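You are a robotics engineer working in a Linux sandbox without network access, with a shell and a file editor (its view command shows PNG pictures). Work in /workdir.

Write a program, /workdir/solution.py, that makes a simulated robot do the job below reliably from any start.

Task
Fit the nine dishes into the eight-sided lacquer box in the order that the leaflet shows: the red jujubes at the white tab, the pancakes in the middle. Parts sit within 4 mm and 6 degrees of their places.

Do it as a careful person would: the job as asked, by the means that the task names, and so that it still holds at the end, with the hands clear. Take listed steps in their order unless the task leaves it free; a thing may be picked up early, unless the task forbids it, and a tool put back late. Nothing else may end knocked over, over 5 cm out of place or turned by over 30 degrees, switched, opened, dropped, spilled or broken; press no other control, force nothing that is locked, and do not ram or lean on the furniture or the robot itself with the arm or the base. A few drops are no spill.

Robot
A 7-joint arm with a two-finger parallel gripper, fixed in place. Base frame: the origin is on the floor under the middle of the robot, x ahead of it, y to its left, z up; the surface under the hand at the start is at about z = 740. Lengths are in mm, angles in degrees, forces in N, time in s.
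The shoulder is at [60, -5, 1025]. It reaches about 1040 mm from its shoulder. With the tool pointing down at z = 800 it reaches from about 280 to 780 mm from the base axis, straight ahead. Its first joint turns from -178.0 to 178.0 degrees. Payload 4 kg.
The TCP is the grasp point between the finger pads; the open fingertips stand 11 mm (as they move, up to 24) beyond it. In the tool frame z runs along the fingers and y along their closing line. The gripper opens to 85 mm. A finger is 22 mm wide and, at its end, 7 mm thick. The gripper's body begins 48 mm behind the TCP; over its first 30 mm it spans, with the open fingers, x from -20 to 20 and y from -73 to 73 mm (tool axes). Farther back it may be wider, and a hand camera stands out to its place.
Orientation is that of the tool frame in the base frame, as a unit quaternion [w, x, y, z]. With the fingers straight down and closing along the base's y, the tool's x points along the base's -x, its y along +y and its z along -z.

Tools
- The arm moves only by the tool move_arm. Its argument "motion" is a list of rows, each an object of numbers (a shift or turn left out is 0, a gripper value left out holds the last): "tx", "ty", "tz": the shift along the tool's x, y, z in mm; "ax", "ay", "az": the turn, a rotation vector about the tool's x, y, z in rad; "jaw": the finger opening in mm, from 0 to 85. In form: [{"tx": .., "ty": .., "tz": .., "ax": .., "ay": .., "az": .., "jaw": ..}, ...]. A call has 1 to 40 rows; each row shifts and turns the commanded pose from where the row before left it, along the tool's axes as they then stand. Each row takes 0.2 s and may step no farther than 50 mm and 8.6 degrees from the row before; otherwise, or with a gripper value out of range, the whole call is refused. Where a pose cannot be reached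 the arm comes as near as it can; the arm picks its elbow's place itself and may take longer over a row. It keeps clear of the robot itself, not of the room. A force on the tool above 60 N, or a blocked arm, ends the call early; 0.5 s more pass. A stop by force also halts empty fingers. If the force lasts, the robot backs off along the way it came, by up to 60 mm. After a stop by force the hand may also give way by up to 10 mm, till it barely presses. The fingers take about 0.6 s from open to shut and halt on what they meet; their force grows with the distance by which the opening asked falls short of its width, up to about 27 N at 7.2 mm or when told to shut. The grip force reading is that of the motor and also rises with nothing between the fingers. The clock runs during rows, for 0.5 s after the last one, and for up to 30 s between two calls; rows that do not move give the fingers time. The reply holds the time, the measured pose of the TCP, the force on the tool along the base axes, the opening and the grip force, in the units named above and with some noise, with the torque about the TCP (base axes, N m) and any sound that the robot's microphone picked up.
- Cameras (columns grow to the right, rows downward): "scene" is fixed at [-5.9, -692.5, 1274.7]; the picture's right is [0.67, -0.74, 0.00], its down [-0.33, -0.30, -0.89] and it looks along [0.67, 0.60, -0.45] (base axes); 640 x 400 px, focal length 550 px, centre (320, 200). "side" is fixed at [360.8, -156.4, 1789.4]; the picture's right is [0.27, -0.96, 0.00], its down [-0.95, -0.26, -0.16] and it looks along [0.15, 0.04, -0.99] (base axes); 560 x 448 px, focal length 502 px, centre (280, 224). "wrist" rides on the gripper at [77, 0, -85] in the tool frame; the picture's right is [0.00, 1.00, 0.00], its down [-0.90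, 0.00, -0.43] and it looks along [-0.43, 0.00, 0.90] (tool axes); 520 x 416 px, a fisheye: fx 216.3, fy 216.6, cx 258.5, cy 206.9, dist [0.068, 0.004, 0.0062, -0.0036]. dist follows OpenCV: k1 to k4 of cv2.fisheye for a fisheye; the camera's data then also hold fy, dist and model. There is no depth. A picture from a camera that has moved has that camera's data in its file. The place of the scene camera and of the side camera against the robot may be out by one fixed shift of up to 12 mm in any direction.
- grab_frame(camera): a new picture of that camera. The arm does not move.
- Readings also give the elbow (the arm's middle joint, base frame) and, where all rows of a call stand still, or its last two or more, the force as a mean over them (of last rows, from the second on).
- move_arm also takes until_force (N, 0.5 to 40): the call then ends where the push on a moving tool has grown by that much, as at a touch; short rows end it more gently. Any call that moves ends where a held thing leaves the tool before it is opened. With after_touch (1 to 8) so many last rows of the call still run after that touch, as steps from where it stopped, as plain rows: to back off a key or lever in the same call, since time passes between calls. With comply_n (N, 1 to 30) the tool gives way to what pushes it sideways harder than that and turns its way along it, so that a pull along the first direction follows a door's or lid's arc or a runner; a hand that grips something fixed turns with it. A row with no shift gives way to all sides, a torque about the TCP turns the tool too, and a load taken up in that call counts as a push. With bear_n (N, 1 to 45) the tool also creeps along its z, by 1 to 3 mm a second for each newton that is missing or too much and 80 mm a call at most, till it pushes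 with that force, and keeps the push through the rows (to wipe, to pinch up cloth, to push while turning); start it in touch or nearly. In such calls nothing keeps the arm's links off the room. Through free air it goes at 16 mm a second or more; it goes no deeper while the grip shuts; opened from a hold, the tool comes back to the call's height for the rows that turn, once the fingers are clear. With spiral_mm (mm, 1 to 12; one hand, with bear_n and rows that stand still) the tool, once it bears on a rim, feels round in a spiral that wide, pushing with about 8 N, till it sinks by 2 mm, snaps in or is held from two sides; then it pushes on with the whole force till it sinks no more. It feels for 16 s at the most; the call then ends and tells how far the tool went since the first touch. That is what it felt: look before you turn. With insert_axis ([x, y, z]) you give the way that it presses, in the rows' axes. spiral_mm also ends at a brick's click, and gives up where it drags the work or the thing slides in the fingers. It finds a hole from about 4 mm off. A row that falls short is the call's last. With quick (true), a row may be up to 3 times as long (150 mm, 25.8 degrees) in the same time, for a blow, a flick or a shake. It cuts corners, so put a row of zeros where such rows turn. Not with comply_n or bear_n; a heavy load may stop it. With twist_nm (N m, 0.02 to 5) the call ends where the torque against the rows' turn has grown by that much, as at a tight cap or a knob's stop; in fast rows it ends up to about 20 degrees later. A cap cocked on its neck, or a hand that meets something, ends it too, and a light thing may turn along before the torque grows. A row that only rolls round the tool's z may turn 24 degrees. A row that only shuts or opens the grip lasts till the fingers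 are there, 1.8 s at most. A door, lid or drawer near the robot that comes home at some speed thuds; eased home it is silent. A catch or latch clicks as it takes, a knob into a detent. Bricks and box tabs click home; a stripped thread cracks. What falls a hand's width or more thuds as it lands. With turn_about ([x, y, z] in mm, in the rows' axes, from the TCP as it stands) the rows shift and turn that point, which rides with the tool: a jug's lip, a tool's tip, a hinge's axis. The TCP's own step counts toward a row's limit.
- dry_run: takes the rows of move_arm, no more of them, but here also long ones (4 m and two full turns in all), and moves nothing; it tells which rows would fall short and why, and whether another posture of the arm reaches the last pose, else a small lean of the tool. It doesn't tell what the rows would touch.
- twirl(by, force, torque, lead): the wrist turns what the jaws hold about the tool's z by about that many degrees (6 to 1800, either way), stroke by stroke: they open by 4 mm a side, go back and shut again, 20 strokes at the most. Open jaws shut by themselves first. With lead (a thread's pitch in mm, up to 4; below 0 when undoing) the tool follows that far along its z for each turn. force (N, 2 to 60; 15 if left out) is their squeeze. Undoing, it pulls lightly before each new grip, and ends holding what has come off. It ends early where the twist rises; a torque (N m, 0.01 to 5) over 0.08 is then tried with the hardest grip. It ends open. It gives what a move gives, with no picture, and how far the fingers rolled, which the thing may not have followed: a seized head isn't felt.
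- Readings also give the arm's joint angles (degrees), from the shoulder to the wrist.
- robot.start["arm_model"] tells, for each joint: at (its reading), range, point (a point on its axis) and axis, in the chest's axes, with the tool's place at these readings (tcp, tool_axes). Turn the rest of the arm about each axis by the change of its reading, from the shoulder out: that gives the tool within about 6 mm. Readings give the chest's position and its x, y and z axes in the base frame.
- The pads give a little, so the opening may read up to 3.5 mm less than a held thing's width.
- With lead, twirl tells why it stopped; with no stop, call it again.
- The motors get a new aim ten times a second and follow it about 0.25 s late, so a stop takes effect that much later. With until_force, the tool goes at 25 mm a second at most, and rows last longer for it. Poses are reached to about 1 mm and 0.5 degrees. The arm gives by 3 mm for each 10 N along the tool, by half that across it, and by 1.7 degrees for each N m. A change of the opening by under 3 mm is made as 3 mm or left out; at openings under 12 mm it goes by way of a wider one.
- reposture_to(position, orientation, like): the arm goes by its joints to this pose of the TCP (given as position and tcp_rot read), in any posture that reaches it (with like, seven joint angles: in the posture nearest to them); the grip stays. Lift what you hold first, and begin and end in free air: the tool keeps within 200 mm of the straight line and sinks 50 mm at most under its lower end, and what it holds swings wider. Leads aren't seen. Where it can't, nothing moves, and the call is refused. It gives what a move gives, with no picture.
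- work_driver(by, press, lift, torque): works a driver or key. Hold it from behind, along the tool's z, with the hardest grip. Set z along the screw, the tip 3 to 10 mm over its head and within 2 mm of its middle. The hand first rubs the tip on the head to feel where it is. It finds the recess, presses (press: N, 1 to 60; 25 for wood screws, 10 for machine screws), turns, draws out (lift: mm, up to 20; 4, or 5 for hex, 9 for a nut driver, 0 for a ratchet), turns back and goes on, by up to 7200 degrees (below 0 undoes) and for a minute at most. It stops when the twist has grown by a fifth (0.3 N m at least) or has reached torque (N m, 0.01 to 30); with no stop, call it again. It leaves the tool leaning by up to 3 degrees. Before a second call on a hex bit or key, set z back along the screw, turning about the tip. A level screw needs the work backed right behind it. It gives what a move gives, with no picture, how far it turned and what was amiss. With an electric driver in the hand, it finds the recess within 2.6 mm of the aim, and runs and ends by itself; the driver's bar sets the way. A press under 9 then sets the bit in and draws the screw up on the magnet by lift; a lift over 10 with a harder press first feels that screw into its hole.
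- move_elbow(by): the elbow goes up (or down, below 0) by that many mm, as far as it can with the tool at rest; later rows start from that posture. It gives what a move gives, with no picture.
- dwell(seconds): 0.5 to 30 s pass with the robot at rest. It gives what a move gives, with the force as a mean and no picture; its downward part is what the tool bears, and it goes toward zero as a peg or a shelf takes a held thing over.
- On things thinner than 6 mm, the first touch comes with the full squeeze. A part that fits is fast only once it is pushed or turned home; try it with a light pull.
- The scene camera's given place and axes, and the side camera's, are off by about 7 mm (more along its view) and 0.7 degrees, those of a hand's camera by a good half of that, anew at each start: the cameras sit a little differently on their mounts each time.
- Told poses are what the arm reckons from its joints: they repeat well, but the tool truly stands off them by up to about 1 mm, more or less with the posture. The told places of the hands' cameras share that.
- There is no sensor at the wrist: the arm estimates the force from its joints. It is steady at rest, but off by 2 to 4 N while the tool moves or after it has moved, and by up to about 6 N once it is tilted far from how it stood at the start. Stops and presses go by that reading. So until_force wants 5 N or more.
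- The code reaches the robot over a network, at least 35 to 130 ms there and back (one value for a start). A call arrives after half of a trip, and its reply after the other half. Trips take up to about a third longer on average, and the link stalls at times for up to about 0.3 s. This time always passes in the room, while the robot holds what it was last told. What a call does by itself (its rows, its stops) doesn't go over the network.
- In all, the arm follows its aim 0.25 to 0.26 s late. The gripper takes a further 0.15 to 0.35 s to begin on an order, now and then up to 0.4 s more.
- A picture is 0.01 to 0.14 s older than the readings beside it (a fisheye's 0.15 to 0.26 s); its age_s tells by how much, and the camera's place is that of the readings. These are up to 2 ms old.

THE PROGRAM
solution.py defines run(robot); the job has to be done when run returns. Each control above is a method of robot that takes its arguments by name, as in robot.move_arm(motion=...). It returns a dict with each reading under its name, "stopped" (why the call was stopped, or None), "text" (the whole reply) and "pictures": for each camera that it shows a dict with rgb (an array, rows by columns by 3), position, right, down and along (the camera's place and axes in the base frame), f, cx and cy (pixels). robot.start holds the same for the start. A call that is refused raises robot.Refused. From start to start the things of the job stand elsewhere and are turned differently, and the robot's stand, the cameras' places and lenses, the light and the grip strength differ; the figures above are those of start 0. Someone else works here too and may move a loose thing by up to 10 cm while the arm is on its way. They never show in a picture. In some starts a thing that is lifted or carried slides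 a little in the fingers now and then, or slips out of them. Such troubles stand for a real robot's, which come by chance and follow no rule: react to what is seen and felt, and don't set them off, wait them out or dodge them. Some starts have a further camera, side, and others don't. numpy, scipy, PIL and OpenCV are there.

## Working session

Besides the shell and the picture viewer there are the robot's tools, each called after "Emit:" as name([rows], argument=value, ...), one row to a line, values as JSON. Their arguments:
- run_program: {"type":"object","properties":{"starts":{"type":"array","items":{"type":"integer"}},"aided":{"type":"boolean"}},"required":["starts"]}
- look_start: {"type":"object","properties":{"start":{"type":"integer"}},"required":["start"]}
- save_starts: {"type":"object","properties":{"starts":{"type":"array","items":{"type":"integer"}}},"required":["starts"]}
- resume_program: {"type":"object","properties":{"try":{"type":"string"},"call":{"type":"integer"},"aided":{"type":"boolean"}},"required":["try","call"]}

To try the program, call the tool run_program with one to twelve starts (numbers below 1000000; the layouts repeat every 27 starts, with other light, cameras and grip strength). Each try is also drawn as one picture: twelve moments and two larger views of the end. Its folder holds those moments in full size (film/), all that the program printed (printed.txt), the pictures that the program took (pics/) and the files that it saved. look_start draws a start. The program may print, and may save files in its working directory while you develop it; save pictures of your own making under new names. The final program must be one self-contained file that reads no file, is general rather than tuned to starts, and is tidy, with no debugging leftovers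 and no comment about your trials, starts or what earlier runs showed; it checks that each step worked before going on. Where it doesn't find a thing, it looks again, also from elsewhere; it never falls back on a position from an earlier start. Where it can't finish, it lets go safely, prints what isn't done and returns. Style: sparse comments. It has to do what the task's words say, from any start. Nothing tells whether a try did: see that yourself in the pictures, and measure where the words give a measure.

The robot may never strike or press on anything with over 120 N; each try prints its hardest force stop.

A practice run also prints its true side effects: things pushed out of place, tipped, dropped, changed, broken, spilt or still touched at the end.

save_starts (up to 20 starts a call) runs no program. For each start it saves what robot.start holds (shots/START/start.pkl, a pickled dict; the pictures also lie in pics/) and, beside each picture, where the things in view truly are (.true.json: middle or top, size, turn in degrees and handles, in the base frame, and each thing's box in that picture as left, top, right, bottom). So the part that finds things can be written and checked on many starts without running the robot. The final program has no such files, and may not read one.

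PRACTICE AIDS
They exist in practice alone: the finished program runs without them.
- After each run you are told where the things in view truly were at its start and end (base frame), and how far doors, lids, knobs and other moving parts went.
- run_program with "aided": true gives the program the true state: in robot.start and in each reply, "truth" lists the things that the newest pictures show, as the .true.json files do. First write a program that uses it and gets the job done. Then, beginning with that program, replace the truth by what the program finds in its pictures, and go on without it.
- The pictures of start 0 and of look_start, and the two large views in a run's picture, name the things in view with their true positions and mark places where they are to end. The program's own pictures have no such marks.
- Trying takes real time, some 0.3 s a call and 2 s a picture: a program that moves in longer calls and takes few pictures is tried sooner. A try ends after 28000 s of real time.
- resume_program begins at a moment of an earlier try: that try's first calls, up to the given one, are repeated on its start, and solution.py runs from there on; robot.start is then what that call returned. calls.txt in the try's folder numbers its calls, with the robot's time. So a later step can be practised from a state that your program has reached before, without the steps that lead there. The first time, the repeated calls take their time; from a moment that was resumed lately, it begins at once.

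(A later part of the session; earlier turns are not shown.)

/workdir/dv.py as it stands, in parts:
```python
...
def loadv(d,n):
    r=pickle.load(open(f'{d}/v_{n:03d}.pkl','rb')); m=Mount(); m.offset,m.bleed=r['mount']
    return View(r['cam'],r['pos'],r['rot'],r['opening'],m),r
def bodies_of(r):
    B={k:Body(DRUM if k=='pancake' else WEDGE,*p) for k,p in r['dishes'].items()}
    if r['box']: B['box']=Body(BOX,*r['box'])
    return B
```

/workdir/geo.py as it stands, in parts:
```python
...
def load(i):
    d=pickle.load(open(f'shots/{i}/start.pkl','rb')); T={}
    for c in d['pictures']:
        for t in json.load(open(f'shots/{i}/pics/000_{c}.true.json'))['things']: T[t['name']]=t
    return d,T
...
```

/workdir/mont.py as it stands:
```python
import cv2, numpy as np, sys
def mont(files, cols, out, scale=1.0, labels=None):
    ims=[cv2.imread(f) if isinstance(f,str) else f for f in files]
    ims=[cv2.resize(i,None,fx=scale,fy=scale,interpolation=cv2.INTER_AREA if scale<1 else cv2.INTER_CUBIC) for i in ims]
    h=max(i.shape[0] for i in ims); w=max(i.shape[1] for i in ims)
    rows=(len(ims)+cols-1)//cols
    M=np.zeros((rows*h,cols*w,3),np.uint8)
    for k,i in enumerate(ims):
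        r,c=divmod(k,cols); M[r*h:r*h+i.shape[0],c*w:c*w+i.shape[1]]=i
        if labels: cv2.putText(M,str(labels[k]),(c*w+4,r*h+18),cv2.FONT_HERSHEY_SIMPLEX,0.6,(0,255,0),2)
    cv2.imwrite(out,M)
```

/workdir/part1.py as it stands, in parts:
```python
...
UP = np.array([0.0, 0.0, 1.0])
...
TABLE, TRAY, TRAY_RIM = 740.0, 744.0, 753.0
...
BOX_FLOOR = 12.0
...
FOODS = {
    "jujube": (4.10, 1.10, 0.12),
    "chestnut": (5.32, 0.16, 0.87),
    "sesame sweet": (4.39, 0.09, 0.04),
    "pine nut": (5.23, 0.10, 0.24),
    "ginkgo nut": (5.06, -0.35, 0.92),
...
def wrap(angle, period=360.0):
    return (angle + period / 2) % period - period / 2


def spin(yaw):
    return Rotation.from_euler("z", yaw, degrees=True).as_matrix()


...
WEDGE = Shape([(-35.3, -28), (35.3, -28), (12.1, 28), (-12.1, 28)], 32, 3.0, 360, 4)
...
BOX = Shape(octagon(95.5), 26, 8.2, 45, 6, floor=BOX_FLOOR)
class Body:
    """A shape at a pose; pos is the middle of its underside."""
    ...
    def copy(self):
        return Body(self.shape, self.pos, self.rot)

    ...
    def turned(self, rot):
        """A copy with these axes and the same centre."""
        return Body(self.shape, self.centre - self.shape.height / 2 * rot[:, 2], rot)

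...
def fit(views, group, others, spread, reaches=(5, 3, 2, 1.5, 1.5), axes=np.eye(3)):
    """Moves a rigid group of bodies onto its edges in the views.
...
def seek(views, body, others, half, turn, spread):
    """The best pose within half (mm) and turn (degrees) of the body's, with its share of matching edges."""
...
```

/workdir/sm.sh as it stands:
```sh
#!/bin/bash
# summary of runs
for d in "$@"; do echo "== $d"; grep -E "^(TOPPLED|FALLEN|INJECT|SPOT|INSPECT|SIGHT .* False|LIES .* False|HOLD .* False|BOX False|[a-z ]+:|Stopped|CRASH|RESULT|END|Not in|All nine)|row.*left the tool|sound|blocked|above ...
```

```bash
cd /workdir && N=120 W=200 ./sm.sh runs/026_start133; N=60 ./sm.sh runs/026_start137
```

```text
== runs/026_start133
INJECT [ 35.7 -45.9 794.8] 56.4
ginkgo nut: it has been moved
SIGHT ginkgo nut False [668.2 312.2 743.7] y-70.1 t0.0
INJECT [ 58.5  -6.8 809.9] 0.0
ginkgo nut: it slipped out
FALLEN ginkgo nut 50 7 s 0.74 [667.1  -8.7 767.5] y86 t8 true ([666.0, -7.0, 768.0], 85.0, 0)
INJECT [ 57.5  -6.9 796.7] 56.0
INJECT [ 56.2  -7.3 806.8] 0.0
ginkgo nut: it slipped out
   mv t269 [665.9  -9.1 840.   83.    0.5  -0. ] err[ 0.3 -0.5 -2.1  0.   0.1 -0.1] F[1.6 0.  0.9] w0.0 j[-39  65  64]  stopped in row 3: the held thing left the tool; the commanded pose is 
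FALLEN ginkgo nut 61 7 s 0.68 [671.1 -10.8 768.4] y84 t9 true ([669.0, -9.0, 768.0], 83.0, 0)
INSPECT 5
INJECT [-166.3  -36.5  816.3] 0.0
persimmon: it slipped out
FALLEN persimmon 73 13 s 0.81 [ 429.1 -105.2  757.4] y-9 t2 true ([429.0, -106.0, 756.0], -8.0, 0)
INJECT [-36.6 173.2 818.1] 0.0
persimmon: it slipped out
FALLEN persimmon 81 12 s 0.86 [522.7 159.9 765.4] y62 t15 true ([523.0, 160.0, 765.0], 61.0, 15)
INJECT [  7.6  59.  850. ] 0.0
walnut: it slipped out
FALLEN walnut 95 7 s 0.48 [658.7  28.9 770.9] y128 t17 true ([580.0, 48.0, 775.0], 60.0, 90)
TOPPLED walnut 95 0 s 0.00 [617.6  57.2 828.5] y173 t0 true ([580.0, 48.0, 775.0], 60.0, 90)
SIGHT walnut False [659.4  24.3 755.6] y127.8 t16.9
walnut: it could not be measured
FALLEN walnut 101 6 s 0.44 [659.4  29.8 771.7] y127 t8 true ([580.0, 48.0, 775.0], 60.0, 90)
TOPPLED walnut 101 0 s 0.00 [658.7  28.9 770.9] y128 t17 true ([580.0, 48.0, 775.0], 60.0, 90)
SIGHT walnut False [659.8  27.4 755.8] y127.4 t8.5
walnut: it could not be measured
FALLEN walnut 107 6 s 0.48 [649.5 -42.5 772.6] y39 t13 true ([580.0, 48.0, 775.0], 60.0, 90)
TOPPLED walnut 107 0 s 0.00 [659.4  29.8 771.7] y127 t8 true ([580.0, 48.0, 775.0], 60.0, 90)
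INJECT [  5.5  63.1 842.7] 0.0
walnut: it slipped out
FALLEN walnut 116 7 s 0.51 [658.7  29.4 771.4] y129 t10 true ([580.0, 48.0, 775.0], 58.0, 91)
TOPPLED walnut 116 8 s 0.62 [667.  117.  763.8] y-115 t90 true ([580.0, 48.0, 775.0], 58.0, 91)
SPOT [391.  138.9 756.8] y-90.2 t38.0
INJECT [-145.7  148.   865.7] 0.0
walnut: it slipped out
FALLEN walnut 124 7 s 0.58 [516.6  97.1 756.6] y-70 t2 true ([580.0, 48.0, 775.0], 59.0, 91)
TOPPLED walnut 124 0 s 0.00 [473.4 123.1 828.8] y-94 t57 true ([580.0, 48.0, 775.0], 59.0, 91)
BOX False [606.5  -3.7 740. ] y-95.9 t0.0
walnut: the box is not where it was
SPOT [387.4 137.8 744. ] y174.1 t0.0
LIES pine nut False
INSPECT 5
pine nut: the grip missed
SIGHT pine nut False [637.  -49.9 752. ] y40.9 t0.0
FALLEN pine nut 146 6 s 0.42 [596.  -60.3 770.9] y-6 t21 true ([387.0, 138.0, 756.0], 174.0, 0)
TOPPLED pine nut 146 0 s 0.00 [637.  -49.9 768. ] y41 t0 true ([387.0, 138.0, 756.0], 174.0, 0)
pine nut: it is not to be seen
SIGHT pine nut False [637.  -49.9 752. ] y40.9 t0.0
FALLEN pine nut 164 7 s 0.49 [594.8 -60.1 770.5] y-6 t25 true ([387.0, 138.0, 756.0], 174.0, 0)
TOPPLED pine nut 164 0 s 0.00 [637.  -49.9 768. ] y41 t0 true ([387.0, 138.0, 756.0], 174.0, 0)
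SIGHT pine nut False [590.6 -54.7 756. ] y-5.7 t25.3
pine nut: it could not be measured
SIGHT pine nut False [590.6 -54.7 756. ] y-5.7 t25.3
FALLEN pine nut 172 7 s -inf [598.9 -63.5 768. ] y-5 t0 true ([387.0, 138.0, 756.0], 174.0, 0)
TOPPLED pine nut 172 0 s 0.00 [594.8 -60.1 770.5] y-6 t25 true ([387.0, 138.0, 756.0], 174.0, 0)
pine nut: it is not to be seen
HOLD pine nut False [-16.3 -10.7  32.1] 10.0 at [588.6 -54.6 789.5] y-5.5 t25.1
pine nut: it sat badly in the fingers
FALLEN pine nut 192 7 s -inf [597.8 -64.6 768. ] y-5 t0 true ([387.0, 138.0, 756.0], 174.0, 0)
TOPPLED pine nut 192 0 s 0.00 [593.2 -59.6 803.9] y-6 t25 true ([387.0, 138.0, 756.0], 174.0, 0)
pine nut: it is not to be seen
FALLEN pine nut 208 7 s -inf [595.8 -64.6 768. ] y-5 t0 true ([387.0, 138.0, 756.0], 174.0, 0)
TOPPLED pine nut 208 0 s 0.00 [593.2 -59.6 803.9] y-6 t25 true ([387.0, 138.0, 756.0], 174.0, 0)
pine nut: it is not to be seen
FALLEN pine nut 224 7 s -inf [595.8 -64.6 768. ] y-5 t0 true ([387.0, 138.0, 756.0], 174.0, 0)
TOPPLED pine nut 224 0 s 0.00 [593.2 -59.6 803.9] y-6 t25 true ([387.0, 138.0, 756.0], 174.0, 0)
pine nut: it is not to be seen
FALLEN pine nut 240 7 s -inf [597.8 -64.6 768. ] y-5 t0 true ([387.0, 138.0, 756.0], 174.0, 0)
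TOPPLED pine nut 240 0 s 0.00 [593.2 -59.6 803.9] y-6 t25 true ([387.0, 138.0, 756.0], 174.0, 0)
pine nut: it is not to be seen
FALLEN pine nut 256 7 s 0.30 [595.8 -57.8 769.2] y-4 t26 true ([387.0, 138.0, 756.0], 174.0, 0)
TOPPLED pine nut 256 0 s 0.00 [593.2 -59.6 803.9] y-6 t25 true ([387.0, 138.0, 756.0], 174.0, 0)
pine nut: it is not to be seen
FALLEN pine nut 272 7 s -inf [595.8 -64.6 768. ] y-5 t0 true ([387.0, 138.0, 756.0], 174.0, 0)
TOPPLED pine nut 272 0 s 0.00 [593.2 -59.6 803.9] y-6 t25 true ([387.0, 138.0, 756.0], 174.0, 0)
pine nut: it is not to be seen
FALLEN pine nut 288 7 s 0.18 [600.  -62.1 772.6] y-5 t13 true ([387.0, 138.0, 756.0], 174.0, 0)
TOPPLED pine nut 288 0 s 0.00 [593.2 -59.6 803.9] y-6 t25 true ([387.0, 138.0, 756.0], 174.0, 0)
pine nut: it is not to be seen
Stopped: the pine nut dish would not go in
Not in the box: pine nut, walnut, rice puff, pancake
RESULT FAIL [315.2 154.  159. ] [  2.6   5.5   0.6 315.2   1.6   2.2  51.1 275.8 288.2]
END 1322.3 304
== runs/026_start137
SPOT [ 239.7 -401.5  744. ] y136.2 t0.0
INJECT [-117.7  -78.5  818.7] 0.0
jujube: it slipped out
FALLEN jujube 15 6 s 0.93 [ 349.6 -675.9  765.3] y137 t11 true ([350.0, -676.0, 765.0], 137.0, 11)
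SPOT [ 239.7 -401.5  744. ] y135.4 t0.0
INJECT [-213.9   92.5  827. ] 0.0
jujube: it slipped out
FALLEN jujube 23 8 s 0.88 [ 279.  -486.8  764.7] y132 t20 true ([280.0, -486.0, 763.0], 133.0, 17)
INJECT [-36.2  45.7 795.6] 56.0
INJECT [ 81.8  67.9 830.5] 0.0
chestnut: it slipped out
FALLEN chestnut 38 10 s 0.88 [ 588.4 -416.4  759.9] y-159 t1 true ([588.0, -417.0, 760.0], -159.0, 0)
INJECT [-21.9 -17.1 848.2] 0.0
chestnut: it slipped out
FALLEN chestnut 46 8 s 0.77 [ 469.8 -495.7  764. ] y-130 t1 true ([470.0, -496.0, 768.0], -129.0, 0)
SPOT [ 370.9 -276.4  744. ] y-129.4 t0.0
INJECT [ 21.4 123.7 828.2] 0.0
chestnut: it slipped out
FALLEN chestnut 54 7 s 0.83 [ 471.4 -460.9  768.6] y-81 t0 true ([471.0, -461.0, 768.0], -81.0, 0)
SPOT [ 370.9 -276.4  744. ] y-81.6 t0.0
INJECT [ -5.4 -62.9 809.8] 0.0
pine nut: it slipped out
FALLEN pine nut 79 11 s 0.78 [ 448.1 -571.3  764.8] y-6 t1 true ([449.0, -571.0, 768.0], -6.0, 0)
SPOT [ 370.7 -276.8  744. ] y168.3 t0.0
INJECT [ 41.6 -48.8 820.7] 0.0
ginkgo nut: it slipped out
FALLEN ginkgo nut 98 7 s 0.78 [ 489.9 -558.6  766.6] y42 t4 true ([490.0, -556.0, 768.0], 42.0, 0)
INJECT [ 39.8 -49.3 821.2] 0.0
ginkgo nut: it slipped out
FALLEN ginkgo nut 111 7 s 0.83 [ 487.1 -560.4  765.1] y40 t1 true ([487.0, -560.0, 768.0], 40.0, 0)
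SPOT [ 251.7 -418.3  744. ] y-129.2 t0.0
INSPECT 9
All nine dishes are in the box.
RESULT OK [3.3 2.  0. ] [0.2 1.1 2.2 3.1 2.2 3.3 1.9 1.8 1.1]
END 702.3 151
```

```bash
cd /workdir && cat dv.py pre.py t14.py t15.py cm.py | head -150
```

```text
from dev import *
def loadv(d,n):
    r=pickle.load(open(f'{d}/v_{n:03d}.pkl','rb')); m=Mount(); m.offset,m.bleed=r['mount']
    return View(r['cam'],r['pos'],r['rot'],r['opening'],m),r
def bodies_of(r):
    B={k:Body(DRUM if k=='pancake' else WEDGE,*p) for k,p in r['dishes'].items()}
    if r['box']: B['box']=Body(BOX,*r['box'])
    return B
import glob,re,sys,numpy as np
for f in sorted(glob.glob(sys.argv[1]+'/printed.txt')):
    L=open(f).read().split('\n'); S=[]
    for i,l in enumerate(L):
        if l.startswith('SIGHT') and ' True ' in l and L[i+1].startswith('  plan') and 'look' in L[i+3] and 'fit' in L[i+4]:
            S.append(L[i+4].split()[1])
    print(f[5:18],*S)
import time,types
from dv import *
exec(open('part2.py').read())
np.set_printoptions(precision=1,suppress=True)
def job(d,k):
    v,r=loadv(d,k); B=bodies_of(r); j=Job.__new__(Job); j.box=B.pop('box'); j.dishes=B; j.failed=[]; j.seated=r['seated']; return j
def show(j,n):
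    t=time.time(); g=j.plan_grasp(n); p=fingers(g.pos,g.rot,g.opening)
    print(n,g.pos,attitude(g.pos,g.rot),'w',round(g.width),round(g.opening),'room',round(min(b.clearance(p) for b in j.bodies(n)),1),'z',round(p[:,2].min()),f'{time.time()-t:.1f}s'); return g
j=job('runs/019_start9',84)
for i in range(4): g=show(j,'persimmon'); j.failed.append((g.pos,g.rot))
j=job('runs/019_start19',55); show(j,'ginkgo nut')
j=job('runs/019_start4',12)
for n in FOODS: show(j,n)
import pickle,sys,numpy as np
exec(open('part1.py').read())
np.set_printoptions(precision=2,suppress=True)
for d in sys.argv[1:]:
    P=[pickle.load(open(f'runs/{d}/v_{k:03d}.pkl','rb')) for k in range(1,11)]
    m=Mount(); m.offset,m.bleed=P[6]['mount'][0].copy(),P[6]['mount'][1]
    V=[View(p['cam'],p['pos'],p['rot'],p['opening'],m) for p in P]; box=Body(BOX,*P[6]['box'])
    final=pickle.load(open(f'runs/{d}/v_030.pkl','rb'))['mount'][0]
    e0=np.degrees((m.offset-final)[3:]); c=calibrate(V,[box],m)
    F=find_dishes(V[6:],[box])
    print(d,e0,'->',np.degrees((m.offset-final)[3:]),(m.offset-final)[:3],round(c,2),np.array([s for s,_ in F]))
import glob,re,numpy as np,ast
from itertools import combinations
import importlib.util
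exec(open('part1.py').read())
rows=[]
for f in sorted(glob.glob('runs/01[5-9]*/printed.txt')+glob.glob('runs/02[1-9]*/printed.txt')+glob.glob('runs/03*/printed.txt')):
    t=open(f).read()
    m=re.search(r'wood (\[.*?\])',t)
    if not m: continue
    wood=np.array(ast.literal_eval(m.group(1))); C={}
    for n,c in re.findall(r'^      ([a-z ]+?) \[.*? t[\d.]+ (\[.*?\])',t[:m.start()],re.M): C.setdefault(n,np.array(ast.literal_eval(c)))
    if len(C)<9: print(f,'only',len(C)); continue
    ref={n:np.array(FOODS[n])+0.8*(wood-WOOD)*(0,1,1) for n in FOODS}
    U={(a,b):unlike(C[a],ref[b]) for a in FOODS for b in FOODS}
    sw=min(((U[a,b]**2+U[b,a]**2-U[a,a]**2-U[b,b]**2)/3.5,a,b) for a,b in combinations(list(FOODS)[:8],2))
    single=min((U[a,b]-U[b,b],a,b) for a in list(FOODS)[:8] for b in list(FOODS)[:8] if a!=b)
    w=max((U[a,a],a) for a in FOODS)
    cal=re.findall(r'  cal ([\d.]+)',t)[0]
    rows.append((sw,w,single,f[5:18],wood,cal))
print(len(rows))
for r in sorted(rows,key=lambda r:r[0])[:3]: print('swap',np.round(r[0][0],2),r[0][1:],r[3])
for r in sorted(rows,key=lambda r:-r[1][0])[:4]: print('worst',np.round(r[1][0],2),r[1][1],r[3],r[4])
for r in sorted(rows,key=lambda r:r[2])[:3]: print('single',np.round(r[2][0],2),r[2][1:],r[3])
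W=np.array([r[4] for r in rows]); print(W.min(0),W.max(0),'cal',sorted(r[5] for r in rows)[:5])
D={n:[] for n in FOODS}; Wd=[]; F=[]
for f in sorted(glob.glob('runs/01[5-9]*/printed.txt')+glob.glob('runs/02[1-9]*/printed.txt')):
    t=open(f).read(); m=re.search(r'wood (\[.*?\])',t)
    if not m: continue
    wood=np.array(ast.literal_eval(m.group(1))); C={}
    for n,c in re.findall(r'^      ([a-z ]+?) \[.*? t[\d.]+ (\[.*?\])',t[:m.start()],re.M): C.setdefault(n,np.array(ast.literal_eval(c)))
    if len(C)==9:
        Wd.append(wood); F.append(f[5:18])
        for n in FOODS: D[n].append(C[n]-0.8*(wood-WOOD)*(0,1,1))
for n in FOODS:
    a=np.array(D[n]); print(n.ljust(13),FOODS[n],'mean',a.mean(0).round(2),'sd',a.std(0).round(2),'min',a.min(0).round(2),'max',a.max(0).round(2))
for k in np.argsort(np.array(D['persimmon'])[:,2])[:6]: print(F[k],*[np.round(D[n][k],2) for n in ('persimmon','walnut','chestnut')])
```

```bash
cd /workdir && cat dev.py | head -40; cat t12.py t13.py; python3 - <<'E'
import pickle,numpy as np,cv2
I=[pickle.load(open(f'runs/026_start133/v_{k:03d}.pkl','rb'))['cam']['rgb'] for k in (95,96,97,98)]
cv2.imwrite('tmp_a.png',cv2.resize(np.vstack([np.hstack(I[:2]),np.hstack(I[2:])])[...,::-1],None,fx=1.3,fy=1.3,interpolation=cv2.INTER_CUBIC))
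E
```

```text
import pickle,glob,sys,time
from mont import mont
exec(open('part1.py').read())
def qR(q): return Rotation.from_quat([q[1],q[2],q[3],q[0]]).as_matrix()
def recs(d):
    return [pickle.load(open(f,'rb')) for f in sorted(glob.glob(d+'/rec_*.pkl'))]
def mkview(r,m):
    s=r['state']; return View(r['cam'],np.array(s['position']),qR(s['tcp_rot']),s['width'],m)
def tbodies(T):
    out={}
    for n in FOODS:
        t=T.get(n+' dish')
        if t:
            sh=DRUM if n=='pancake' else WEDGE
            out[n]=Body(sh,[*t['centre'][:2],t['centre'][2]-sh.height/2],spin(t['yaw']))
    t=T['eight-sided lacquer box']; a=np.radians(t['yaw'])
    out['box']=Body(BOX,[*(np.array(t['centre'][:2])+8*np.array([-np.sin(a),np.cos(a)])),740],spin(t['yaw']))
    return out
def draw(v,B,S=2,crop=None,gam=.7):
    im=np.ascontiguousarray((255*(v.rgb[...,::-1]/255)**gam).astype(np.uint8))
    im=cv2.resize(im,None,fx=S,fy=S,interpolation=cv2.INTER_CUBIC)
    mk=cv2.resize(v.mask,None,fx=S,fy=S,interpolation=cv2.INTER_NEAREST)
    cv2.drawContours(im,cv2.findContours(mk,cv2.RETR_LIST,cv2.CHAIN_APPROX_NONE)[0],-1,(255,128,0),1)
    B=list(B)
    for b in B:
        f=outline(v,b,[o for o in B if o is not b])
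        if f is None: continue
        for k,p,n in zip(f[1],f[2],f[3]):
            q=(p+.5)*S-.5
            cv2.circle(im,(int(q[0]*16),int(q[1]*16)),14,[(0,255,0),(0,255,0),(0,255,0),(255,255,0),(255,255,0),(255,0,255)][k],-1,cv2.LINE_AA,4)
    if crop is not None:
        c=v.project(crop[0]); h=crop[1]; im=cv2.getRectSubPix(im,(2*h*S,2*h*S),(float(c[0]*S),float(c[1]*S)))
    return im
DIRS=sorted(glob.glob('runs/006_*'))+['runs/005_start25']
import glob,sys,time,pickle,numpy as np
from part1 import *
rng=np.random.default_rng(int(sys.argv[1]))
for d in sorted(glob.glob('runs/01[0156]_*'))[int(sys.argv[1])%2::2]:
    R=[pickle.load(open(f'{d}/v_{n:03d}.pkl','rb')) for n in range(1,7)]
    out=[]
    ref=None
    for trial in range(3):
        m=Mount(); t=time.time()
        extra=np.r_[rng.normal(0,1,3)*(3,3,5),rng.normal(0,.005,3)]*(trial>0)
        V=[]
        for r in R:
            c=dict(r['cam']); T=np.array([c[k] for k in ('right','down','along')]).T
            c['position']=np.array(c['position'])+T@extra[:3]; T=T@Rotation.from_rotvec(extra[3:]).as_matrix(); c['right'],c['down'],c['along']=T.T
            V.append(View(c,r['pos'],r['rot'],r['opening'],m))
        n=sum(spot_box(v) is not None for v in V); t=time.time()-t
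        b=align(V,m); sc=calibrate(V,[b],m) if b else 0
        if trial==0: ref=m.offset.copy()
        out.append(f"n{n} {sc:.2f} {np.round(m.offset[:3]).astype(int)} e{np.linalg.norm((m.offset+extra-ref)[:3]):.1f}")
    print(d[5:],*out,f'{t:.1f}s',sep=' | ',flush=True)
import glob,sys,time,pickle,numpy as np
from dv import *
for d in sorted(glob.glob('runs/01[56]_*'))[::2]:
    n=len(glob.glob(d+'/v_*.pkl')); out=[]
    for k in (n,n-1,n-2,n-3,n-4,n-8,n-9):
        v,r=loadv(d,k); B=bodies_of(r)
        boxes = candidates([v], BOX, [level(v.eye, TABLE + BOX.height + z) for z in range(-15, 16, 5)], 600, 14)
        sh=[fit([v], [box], [], (8, 8, 6, 0.5, 0.5, 5)) for box in boxes]
        good=[s for s,b in zip(sh,boxes) if gap(b,B['box'])<3]; bad=[s for s,b in zip(sh,boxes) if gap(b,B['box'])>8]
        b=B['box'].copy(); t=face_tab([v],b)
        out.append(f"{len(r['seated'])}:{max(good,default=0):.2f}/{max(bad,default=0):.2f} {'-T'[int(t)]}{wrap(b.yaw-B['box'].yaw):.0f}")
    print(d[5:],*out,sep=' | ')
```

View /workdir/tmp_a.png

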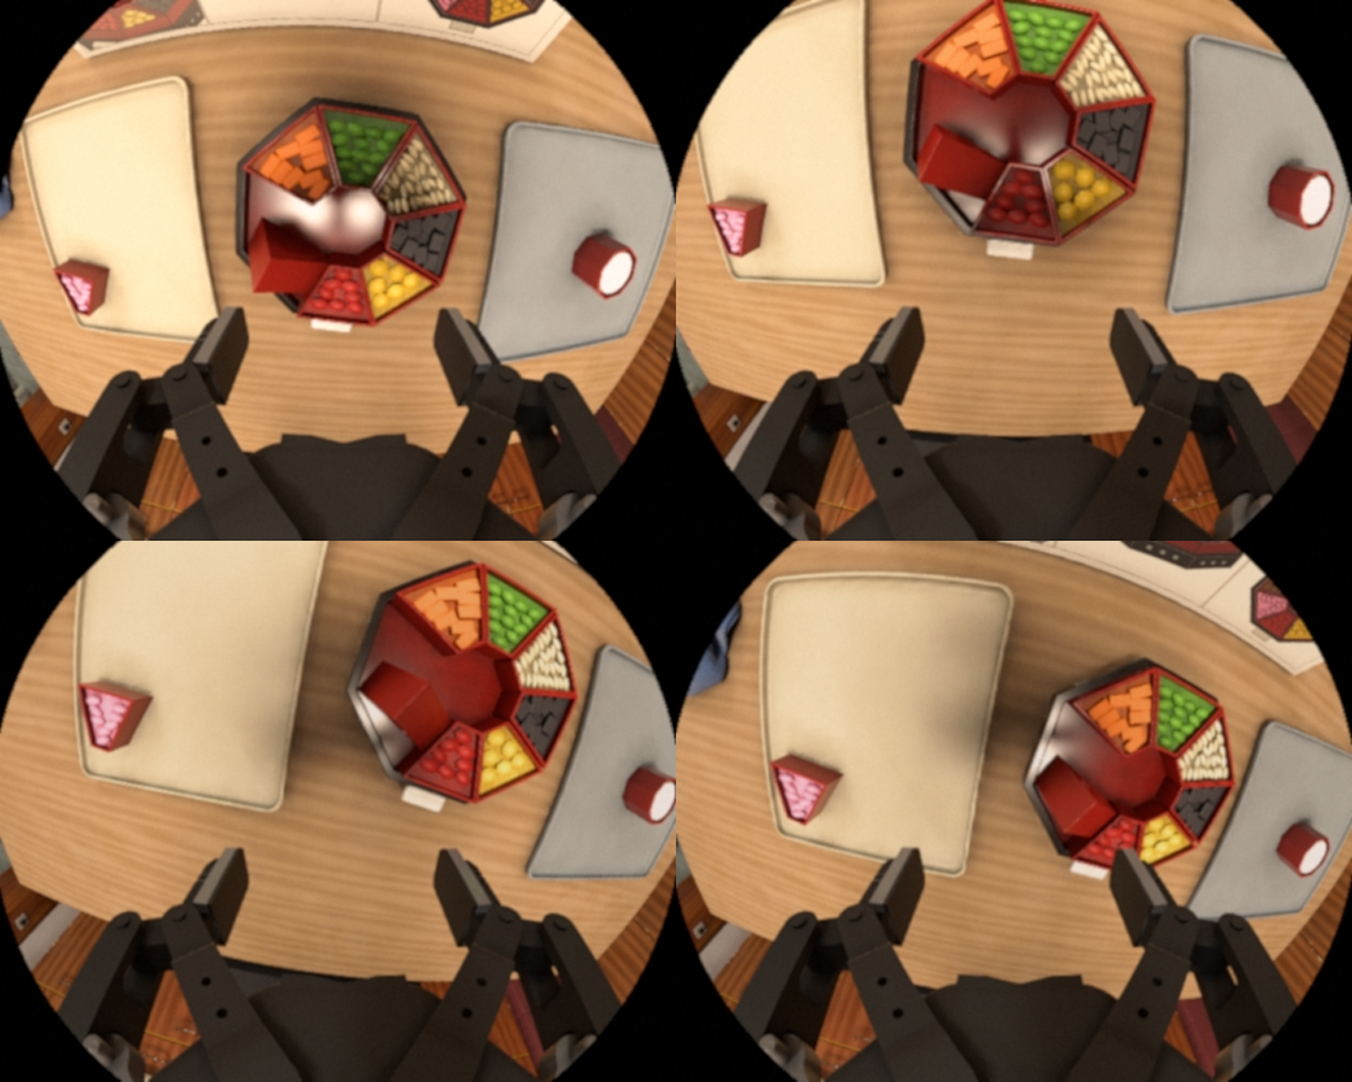

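```bash
cd /workdir && cp part1.py part1_v5.py && cp part2.py part2_v5.py && cat > t16.py <<'E'
import time
from dv import *
np.set_printoptions(precision=1,suppress=True)
d='runs/026_start133'
V=[];
for n in (95,96,97,98):
    v,r=loadv(d,n); V.append(v)
B=bodies_of(r); last=B.pop('walnut'); others=list(B.values()); col=r['colours']['walnut']
print(r['truth']['walnut dish'])
shape=WEDGE
for spot in ([580,48,770],[600,50,770],[610,30,770],[590,30,770],[615,55,770]):
  res=[]; t=time.time()
  for normal in shape.normals[:3]:
    for tilt in (55,72,90,108):
        guess = Body(shape, np.array(spot) - shape.height / 2 * UP, np.eye(3))
        guess = guess.turned(Rotation.from_rotvec(tilt * np.cross(UP, normal), degrees=True).as_matrix())
        guess.pos[2] += TABLE + BOX_FLOOR - guess.lowest
        res.append(seek(V, guess, others, 20, 180, (4, 4, 4, 6, 6, 6)))
  res.sort(key=lambda x:-x[0])
  print(spot,round(time.time()-t),*[f"\n   {s:.2f} {b.centre} z{b.rot[:,2]} y{b.rot[:,1]} t{b.tilt:.0f}" for s,b in res[:4]])
E
python3 t16.py
```

```text
{'name': 'walnut dish', 'centre': [580.0, 48.0, 775.0], 'size': [71.0, 56.0, 32.0], 'yaw': 60.0, 'tilt': 90, 'foot_top_z': [732.0, 818.0]}
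[580, 48, 770] 9 
   0.60 [580.1  48.5 776.7] z[-0.9  0.5  0. ] y[-0.5 -0.8 -0.3] t90 
   0.57 [582.2  51.1 786.8] z[-0.9  0.5 -0. ] y[0. 0. 1.] t90 
   0.56 [574.5  49.6 775.2] z[-0.9  0.2  0.3] y[-0.3 -0.9 -0.3] t75 
   0.48 [576.1  49.9 782.4] z[-0.9  0.3  0.2] y[-0.2  0.1 -1. ] t76
[600, 50, 770] 10 
   0.60 [580.2  48.3 777. ] z[-0.9  0.5 -0. ] y[-0.5 -0.8 -0.3] t90 
   0.58 [582.3  51.1 786.8] z[-0.9  0.5 -0. ] y[0. 0. 1.] t90 
   0.47 [584.7  50.3 787. ] z[ 0.7 -0.6 -0.3] y[ 0.3 -0.1  1. ] t107 
   0.45 [580.7  53.2 788.8] z[-1.  -0.   0.3] y[0.3 0.1 1. ] t73
[610, 30, 770] 9 
   0.43 [619.7  46.5 781.6] z[-0.9  0.5 -0.1] y[-0.4 -0.8 -0.4] t93 
   0.41 [618.1  51.2 784.3] z[ 0.8 -0.6 -0. ] y[ 0. -0.  1.] t92 
   0.40 [588.5  49.8 779.9] z[-0.9  0.3 -0.2] y[-0.1 -0.9 -0.4] t104 
   0.39 [611.4  25.1 788.1] z[ 0.9  0.  -0.4] y[-0.4 -0.  -0.9] t112
[590, 30, 770] 9 
   0.59 [580.3  48.3 777. ] z[-0.9  0.5 -0. ] y[-0.5 -0.8 -0.3] t90 
   0.57 [582.2  51.1 786.8] z[-0.9  0.5 -0. ] y[0. 0. 1.] t90 
   0.52 [574.2  49.4 775.9] z[-0.9  0.2  0.3] y[-0.3 -0.9 -0.3] t74 
   0.47 [584.7  50.3 787. ] z[ 0.7 -0.6 -0.3] y[ 0.3 -0.1  1. ] t107
[615, 55, 770] 9 
   0.43 [621.1  47.3 778.1] z[-0.8  0.6 -0. ] y[-0.5 -0.8 -0.4] t92 
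   0.40 [612.3  70.6 785.4] z[-0.1 -0.9 -0.4] y[-0.1 -0.3  0.9] t111 
   0.40 [618.1  51.1 785.7] z[ 0.8 -0.6  0. ] y[-0.  0.  1.] t90 
   0.39 [604.   65.  783.8] z[-0.1 -0.9 -0.3] y[-0.   0.3 -0.9] t110
```

```bash
cd /workdir && cat > t17.py <<'E'
import sys,glob
from dv import *
np.set_printoptions(precision=1,suppress=True,linewidth=200)
d=sys.argv[1]; lastk=None
for n in range(11,len(glob.glob(d+'/v_*.pkl'))+1):
    r=pickle.load(open(f'{d}/v_{n:03d}.pkl','rb')); T=r['truth']; t=T['eight-sided lacquer box']; R=spin(t['yaw']); c=np.array(t['centre'])+R@[0,8,0]
    b=Body(BOX,*r['box']); E=[]
    for k,nm in enumerate(FOODS):
        if nm in r['seated']:
            Q=R@spin(45*k); p=c+Q@[0,-59*(k<8),0]; e=(np.array(T[nm+' dish']['centre'])-p)@Q
            E.append(f"({e[0]:.1f},{e[1]:.1f},{wrap(T[nm+' dish']['yaw']-t['yaw']-45*k,360 if k<8 else 45):.0f})")
    key=(tuple(t['centre']),t['yaw'],tuple(b.pos.round(1)),tuple(E))
    if key!=lastk: print(n,t['centre'][:2],t['yaw'],'est err',(b.pos-c)[:2],round(wrap(b.yaw-t['yaw']),1),*E)
    lastk=key
E
python3 t17.py runs/026_start137
```

```text
11 [448.0, -510.0] -140.0 est err [-0.7 -0. ] 0.2
32 [448.0, -510.0] -140.0 est err [-0.8 -0.4] 0.2
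33 [448.0, -510.0] -140.0 est err [-0.8 -0.4] 0.2 (0.9,0.7,0)
34 [448.0, -510.0] -140.0 est err [-0.6  0.2] -0.2 (0.9,0.7,0)
54 [448.0, -510.0] -140.0 est err [-0.6  0.2] -0.2 (1.6,0.0,0)
67 [448.0, -510.0] -140.0 est err [-0.7  0.2] 0.2 (0.2,-0.1,0) (-1.0,-0.5,0)
68 [448.0, -510.0] -140.0 est err [-0.5  0.1] -0.2 (0.2,-0.1,0) (-1.0,-0.5,0)
73 [447.0, -510.0] -140.0 est err [0.3 0.2] 0.0 (-0.6,0.6,0) (0.0,-0.4,0) (0.8,-0.6,0)
74 [447.0, -510.0] -140.0 est err [ 0.3 -0.1] 0.1 (-0.6,0.6,0) (0.0,-0.4,0) (0.8,-0.6,0)
79 [447.0, -510.0] -140.0 est err [ 0.1 -0.2] -0.0 (-0.6,0.6,0) (0.0,-0.4,0) (-0.0,0.1,0)
88 [447.0, -510.0] -140.0 est err [ 0.1 -0. ] 0.1 (-0.6,0.6,0) (0.0,-0.4,0) (-0.0,0.1,0) (0.0,-0.1,-1)
89 [447.0, -510.0] -140.0 est err [ 0.1 -0.2] -0.2 (-0.6,0.6,0) (0.0,-0.4,0) (-0.0,0.1,0) (0.0,-0.1,-1)
98 [447.0, -510.0] -140.0 est err [ 0.2 -0. ] -0.4 (-0.6,0.6,0) (0.0,-0.4,0) (-0.0,0.1,0) (-1.0,-0.2,-1)
107 [447.0, -510.0] -140.0 est err [0.1 0.1] -0.6 (-0.6,0.6,0) (0.0,-0.4,0) (-0.0,0.1,0) (-1.0,-0.2,0)
109 [447.0, -510.0] -140.0 est err [-0.2  0.1] -0.7 (0.9,0.7,0) (0.0,-0.4,0) (-0.6,-0.7,-1) (-3.1,0.6,-1)
110 [447.0, -510.0] -140.0 est err [-0.2  0.1] -0.7 (0.9,0.7,0) (0.0,-0.4,0) (-1.4,-0.0,-1) (-3.1,0.6,-1)
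111 [447.0, -510.0] -140.0 est err [-0.4 -0.1] -1.1 (0.9,0.7,0) (0.0,-0.4,0) (-1.4,-0.0,-1) (-3.1,0.6,-1)
118 [447.0, -510.0] -140.0 est err [-0.4 -0.1] -1.1 (0.9,0.7,0) (0.0,-0.4,0) (-1.4,-0.0,-1) (-2.0,-0.3,-1)
120 [447.0, -511.0] -140.0 est err [-0.6  0.8] -1.1 (-0.6,0.6,0) (-1.0,0.5,-1) (-1.4,-0.0,-1) (-2.1,0.7,-2) (-1.3,0.2,-1)
121 [447.0, -511.0] -140.0 est err [-0.   0.2] -1.2 (-0.6,0.6,0) (-1.0,0.5,-1) (-1.4,-0.0,-1) (-2.1,0.7,-2) (-1.3,0.2,-1)
126 [448.0, -511.0] -140.0 est err [-1.3  0.2] -1.1 (0.2,-0.1,0) (-1.0,-0.5,-1) (-2.1,-0.8,-1) (-3.1,0.6,-2) (-2.0,0.8,-1) (-2.9,1.7,-1)
127 [448.0, -511.0] -140.0 est err [-0.9 -0.1] -1.3 (0.2,-0.1,0) (-1.0,-0.5,-1) (-2.1,-0.8,-1) (-3.1,0.6,-2) (-2.0,0.8,-1) (-2.9,1.7,-1)
136 [448.0, -511.0] -140.0 est err [-0.8  0.1] -1.6 (0.2,-0.1,0) (-1.0,-0.5,-1) (-2.1,-0.8,-1) (-3.1,0.6,-2) (-2.0,0.8,-1) (-2.9,1.7,-1) (-1.8,0.6,-1)
137 [448.0, -511.0] -140.0 est err [-1.  -0.4] -1.3 (0.2,-0.1,0) (-1.0,-0.5,-1) (-2.1,-0.8,-1) (-3.1,0.6,-2) (-2.0,0.8,-1) (-2.9,1.7,-1) (-1.8,0.6,-1)
142 [448.0, -511.0] -140.0 est err [-0.7  0.3] -1.8 (0.2,-0.1,0) (-1.0,-0.5,-1) (-2.1,-0.8,-1) (-3.1,0.6,-2) (-2.0,0.8,-1) (-2.9,1.7,-1) (-1.8,0.6,-1) (-1.8,0.5,-1)
143 [448.0, -511.0] -140.0 est err [-0.4 -0.1] -1.7 (0.2,-0.1,0) (-1.0,-0.5,-1) (-2.1,-0.8,-1) (-3.1,0.6,-2) (-2.0,0.8,-1) (-2.9,1.7,-1) (-1.8,0.6,-1) (-1.8,0.5,-1)
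148 [448.0, -511.0] -140.0 est err [-0.8 -0.2] -1.4 (0.2,-0.1,0) (-1.0,-0.5,-1) (-2.1,-0.8,-1) (-3.1,0.6,-2) (-2.0,0.8,-1) (-2.9,1.7,-1) (-1.8,0.6,-1) (-1.8,0.5,-1) (0.8,-0.8,-1)
149 [448.0, -511.0] -140.0 est err [-0.8 -0.2] -1.5 (0.2,-0.1,0) (-1.0,-0.5,-1) (-2.1,-0.8,-1) (-3.1,0.6,-2) (-2.0,0.8,-1) (-2.9,1.7,-1) (-1.8,0.6,-1) (-1.8,0.5,-1) (0.8,-0.8,-1)
151 [448.0, -511.0] -140.0 est err [-0.9 -0.1] -1.5 (0.2,-0.1,0) (-1.0,-0.5,-1) (-2.1,-0.8,-1) (-3.1,0.6,-2) (-2.0,0.8,-1) (-2.9,1.7,-1) (-1.8,0.6,-1) (-1.8,0.5,-1) (0.8,-0.8,-1)
```

```bash
cd /workdir && cat > t18.py <<'E'
import sys,glob,re
from dv import *
np.set_printoptions(precision=1,suppress=True,linewidth=200)
rows=[]
for d in sys.argv[1:]:
    L=open(d+'/printed.txt').read().split('\n'); ns=[]; cur=None
    for l in L:
        if l.startswith('   look'): cur=int(l.split()[1])
        if l.startswith('BOX True'): ns.append(cur)
    r0=pickle.load(open(f'{d}/v_011.pkl','rb')); b0=Body(BOX,*r0['box']); t0=r0['truth']['eight-sided lacquer box']
    out=[]
    for n in sorted(set(ns)):
        v,r=loadv(d,n); t=r['truth']['eight-sided lacquer box']
        if abs(np.array(t['centre'])-t0['centre']).max()>1 or t['yaw']!=t0['yaw']: continue
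        B=bodies_of(r); box=B.pop('box'); S=[B[k] for k in r['seated']]
        held=[b for k,b in B.items() if b.pos[2]>780 and k not in r['seated']]
        g=[x.copy() for x in [box]+S]; s1=fit([v],g,held,(2,2,.3,.05,.05,1),(4,3,2,1.5))
        a=box.copy(); s2=fit([v],[a],S+held,(2,2,.3,.05,.05,1),(4,3,2,1.5))
        rows.append([len(S),len(held),s1,*(g[0].pos-b0.pos)[:2],wrap(g[0].yaw-b0.yaw),s2,*(a.pos-b0.pos)[:2],wrap(a.yaw-b0.yaw)])
        out.append(f'{rows[-1][5]:.1f}/{rows[-1][9]:.1f}')
    print(d[5:],*out[-14:])
R=np.array(rows)
for h in (0,1):
  for lo,hi in ((0,2),(3,5),(6,7),(8,9)):
    Q=R[(R[:,0]>=lo)&(R[:,0]<=hi)&(R[:,1]==h)]
    f=lambda k:f"share min {Q[:,k].min():.2f} mean {Q[:,k].mean():.2f} pos rms {np.sqrt((Q[:,k+1:k+3]**2).sum(1).mean()):.2f} max {np.hypot(Q[:,k+1],Q[:,k+2]).max():.2f} yaw rms {np.sqrt((Q[:,k+3]**2).mean()):.2f} max {abs(Q[:,k+3]).max():.2f}"
    print(h,lo,hi,len(Q),'| group',f(2),'| alone',f(6))
E
python3 t18.py runs/025_* runs/026_start13[0-27] runs/022_*
```

```text
025_start1007 -0.1/-0.0 -0.5/0.1 -0.2/-0.0 -0.1/-0.1 -0.4/-0.2 -0.2/0.1 -0.2/-0.2 -0.4/-0.3 -0.5/-0.2 0.0/0.1 -0.6/-0.0 -0.3/-0.2 -0.5/-0.2 -0.7/-0.2
025_start120 0.6/0.2 0.4/0.2 0.5/0.1 0.5/0.1 0.5/0.3 0.9/0.2 0.6/0.4 0.5/0.2 0.5/0.4 0.3/0.1 0.6/0.2 0.6/0.4 0.6/0.4 0.6/0.5
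025_start121 0.7/0.1 0.2/0.2 -0.0/-0.0 0.3/-0.0 0.4/0.2 0.6/0.1 0.0/0.0 -0.3/-0.1 -0.1/0.1 -0.5/-0.2 -0.1/-0.2 -0.3/0.1 -0.0/-0.0 0.1/0.4
025_start122 -0.2/-0.2 -0.6/-0.1 -0.2/-0.0 0.3/-0.1 -0.4/0.1 0.4/-0.0 -0.3/0.0 -0.7/-0.2 -0.9/-0.1 -1.1/-0.3 -1.1/-0.6
025_start123 -0.0/-0.0 0.2/0.1 0.1/-0.0
025_start124 -0.4/0.2 -0.0/-0.1 -0.4/0.1 -0.4/0.0 -0.2/-0.2 -0.3/-0.0 -0.2/-0.2 -0.5/-0.3 -0.5/-0.1 -0.6/-0.4 -0.6/-0.1 -0.4/-0.1 -0.5/-0.0 -0.5/-0.1
025_start125 0.2/0.0 -0.3/0.1 -0.0/-0.0 -0.1/0.2 -0.3/-0.0 -0.3/-0.1 -0.4/-0.0 -0.5/-0.4 -0.4/-0.2 -0.5/-0.4 -0.7/-0.2 -0.4/-0.2 -0.6/0.0 -0.6/-0.3
025_start126 -0.1/-0.1 -0.8/-0.1 -0.6/-0.2 -0.8/-0.1 -1.2/-0.3 -1.0/-0.6 -1.1/-0.5 -0.9/-0.9 -1.1/-0.6 -1.1/-0.8 -1.3/-0.6 -1.1/-0.8 -1.3/-0.7 -1.2/-0.7
025_start2011 0.2/0.1 -0.0/0.0 0.2/0.0 0.2/0.1 0.3/0.1 -0.0/-0.4 0.1/-0.2 -0.1/-0.0 0.2/0.2 0.2/-0.1 -0.1/0.2 0.0/-0.1 0.1/0.0 -0.1/0.1
025_start3023 0.6/0.0 0.1/0.1 0.2/0.0 0.3/-0.1 0.2/0.1 0.3/0.0 0.2/0.1 0.1/-0.0 0.2/-0.0 -0.0/0.1 -0.1/0.2 -0.0/-0.1 -0.0/-0.0 -0.1/0.1
025_start4057 -0.3/0.0 -0.1/-0.1 0.0/0.1 -0.1/0.1 -0.5/-0.3 -0.1/-0.3 -0.3/-0.3 0.0/-0.1 -0.3/-0.4 0.2/-0.1 -0.3/-0.1 -0.1/-0.3 -0.3/-0.2 -0.4/-0.1
025_start5099 0.0/0.0 -0.3/0.1 -0.2/0.0 0.2/-0.0 -0.4/-0.0 -0.2/-0.2 -0.6/0.0 -0.3/-0.1 -0.5/0.0 -0.7/-0.2 -0.7/-0.4
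026_start130 -0.1/0.2 0.1/0.0 -0.0/0.1 -0.4/0.3 0.2/-0.3 -0.0/0.3 0.1/-0.1 0.1/-0.1 -0.1/-0.1 0.0/-0.2 0.0/0.3 0.0/0.1 0.0/0.1 -0.0/0.3
026_start131 0.2/-0.1 -0.2/-0.4 -0.0/0.1 0.3/-0.2 0.2/-0.1 0.2/0.1 0.4/-0.2 0.2/0.2 0.3/-0.1 0.3/-0.0 0.1/0.3 0.3/0.1 0.2/-0.0 0.1/0.1
026_start132 -0.4/-0.3 -0.3/0.1 -0.4/-0.0 -0.4/-0.5 -0.7/-0.1 -0.3/-0.2 -0.4/-0.1 -1.1/-0.7 -0.7/-0.3 -0.7/-0.3 -0.6/-0.3 -0.5/-0.2 -0.6/-0.0 -0.7/-0.2
026_start137 -0.7/-0.1 -0.8/-0.2 -1.3/-0.4 -1.3/-0.4 -1.3/-0.5 -1.3/-0.6 -1.5/-0.5 -1.8/-0.8 -1.5/-0.9 -2.0/-0.9 -1.9/-1.1 -1.6/-0.7 -1.7/-0.7 -1.7/-0.9
022_start100 0.1/-0.2 -0.4/0.0 -0.1/-0.1 -0.2/-0.0 -0.1/-0.1 -0.4/-0.0 -0.4/0.1 -0.5/-0.4 -0.6/-0.2 -0.1/-0.3 -0.1/0.0 0.0/-0.2 -0.1/-0.1 -0.3/0.1
022_start101 0.1/0.0 0.0/0.2 0.1/0.1 0.2/0.2 -0.1/0.0 -0.0/-0.2 -0.1/0.0 0.0/-0.2 0.0/0.1 0.4/0.3 -0.1/0.1 -0.0/0.0 0.1/0.1 -0.1/0.3
022_start102 -0.5/-0.5 -0.5/0.0 -0.5/-0.7 0.1/-0.2 -0.0/-0.0 -0.8/-0.1 -0.8/0.0 -0.7/-0.0 -0.9/-0.5
022_start103 -0.1/-0.0 -0.2/0.1 -0.1/0.0 -0.1/0.2 -0.3/0.0 0.0/-0.0 -0.2/-0.1 -0.6/-0.7 -0.3/-0.2 -0.3/-0.2 -0.4/-0.3 -0.2/-0.1 -0.4/-0.1 -0.6/-0.1
022_start104 0.8/0.7 0.4/0.3 0.1/-0.0 0.3/0.2 0.4/0.1 0.4/0.1 0.4/0.3 -0.1/0.4 -0.1/0.0 -0.3/-0.1 -0.6/-0.1 -0.5/-0.6 -0.4/-0.3 -0.8/-0.6
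022_start105 1.0/1.0 0.5/1.4 0.8/1.0 0.4/1.1 0.5/0.8 0.1/1.0 0.7/0.7 0.1/0.3 0.3/0.6 0.8/0.6 0.9/0.8 0.8/0.9 0.8/1.0 0.7/0.9
022_start106 -0.2/0.1 -0.4/0.0 -0.2/0.1 -0.3/0.1 -0.4/-0.1 -0.6/-0.1 -0.6/-0.0 -0.7/-0.5 -0.7/-0.3 -0.6/-0.5 -0.7/-0.4 -0.0/0.1 -0.6/0.1 -0.7/-0.2
022_start107 -0.2/-0.3 -0.8/-0.2 -0.6/-0.4 -0.7/-0.3 -0.5/-0.4 -0.4/-0.5 -0.5/-0.4 -0.6/-0.3 -0.7/-0.5 -0.6/-0.5 -0.7/-0.4 -0.6/-0.5 -0.7/-0.3 -0.8/-0.4
022_start108 0.3/0.1 -0.1/0.2 0.1/0.0 0.1/0.1 -0.2/0.1 0.2/0.2 -0.0/-0.0 0.0/-0.2 -0.0/0.0 -0.1/-0.2 -0.3/0.0 -0.1/-0.0 -0.3/-0.1 -0.4/-0.0
022_start109 0.3/0.3 0.2/0.2 -0.1/0.1 0.1/-0.0 0.2/-0.1 0.1/0.0 -0.2/0.0 -0.1/-0.1 -0.2/0.2 -0.5/-0.2 -0.7/0.1 -0.5/-0.1 -0.4/-0.1 -0.5/0.0
022_start110 -0.2/0.0 -0.5/0.2 -0.5/-0.1 -0.4/-0.1 -0.8/-0.1 -0.6/-0.2 -0.8/-0.3 -0.9/-0.4 -0.8/-0.4 -0.9/-0.5 -1.0/-0.4 -0.9/-0.3 -0.9/-0.3 -0.9/-0.3
022_start111 -0.5/-0.1 -0.2/0.2 -0.0/0.0 -0.1/-0.4 -0.5/0.1 -0.7/-0.2 -0.5/-0.2 -0.6/-0.6 -0.5/-0.0 -0.6/-0.6 -0.8/-0.1 -0.6/-0.3 -0.6/-0.3 -0.8/-0.1
0 0 2 56 | group share min 0.61 mean 0.81 pos rms 0.60 max 1.75 yaw rms 0.30 max 1.02 | alone share min 0.70 mean 0.95 pos rms 0.56 max 1.67 yaw rms 0.23 max 1.19
0 3 5 85 | group share min 0.66 mean 0.80 pos rms 0.68 max 1.68 yaw rms 0.47 max 1.33 | alone share min 0.45 mean 0.87 pos rms 0.76 max 1.81 yaw rms 0.24 max 0.96
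0 6 7 51 | group share min 0.60 mean 0.80 pos rms 0.93 max 1.76 yaw rms 0.55 max 1.51 | alone share min 0.36 mean 0.88 pos rms 0.86 max 1.80 yaw rms 0.30 max 0.88
0 8 9 69 | group share min 0.65 mean 0.79 pos rms 1.00 max 1.76 yaw rms 0.67 max 1.86 | alone share min 0.56 mean 0.90 pos rms 0.80 max 1.87 yaw rms 0.36 max 1.14
1 0 2 84 | group share min 0.68 mean 0.90 pos rms 0.59 max 1.68 yaw rms 0.29 max 1.20 | alone share min 0.73 mean 0.95 pos rms 0.60 max 1.75 yaw rms 0.26 max 1.20
1 3 5 86 | group share min 0.62 mean 0.83 pos rms 0.68 max 1.82 yaw rms 0.48 max 1.29 | alone share min 0.57 mean 0.86 pos rms 0.85 max 2.57 yaw rms 0.31 max 1.38
1 6 7 48 | group share min 0.67 mean 0.80 pos rms 0.88 max 2.32 yaw rms 0.64 max 2.01 | alone share min 0.68 mean 0.92 pos rms 0.88 max 1.89 yaw rms 0.42 max 0.88
1 8 9 23 | group share min 0.74 mean 0.84 pos rms 0.86 max 1.62 yaw rms 0.58 max 1.61 | alone share min 0.90 mean 0.99 pos rms 0.83 max 1.57 yaw rms 0.36 max 0.90
```

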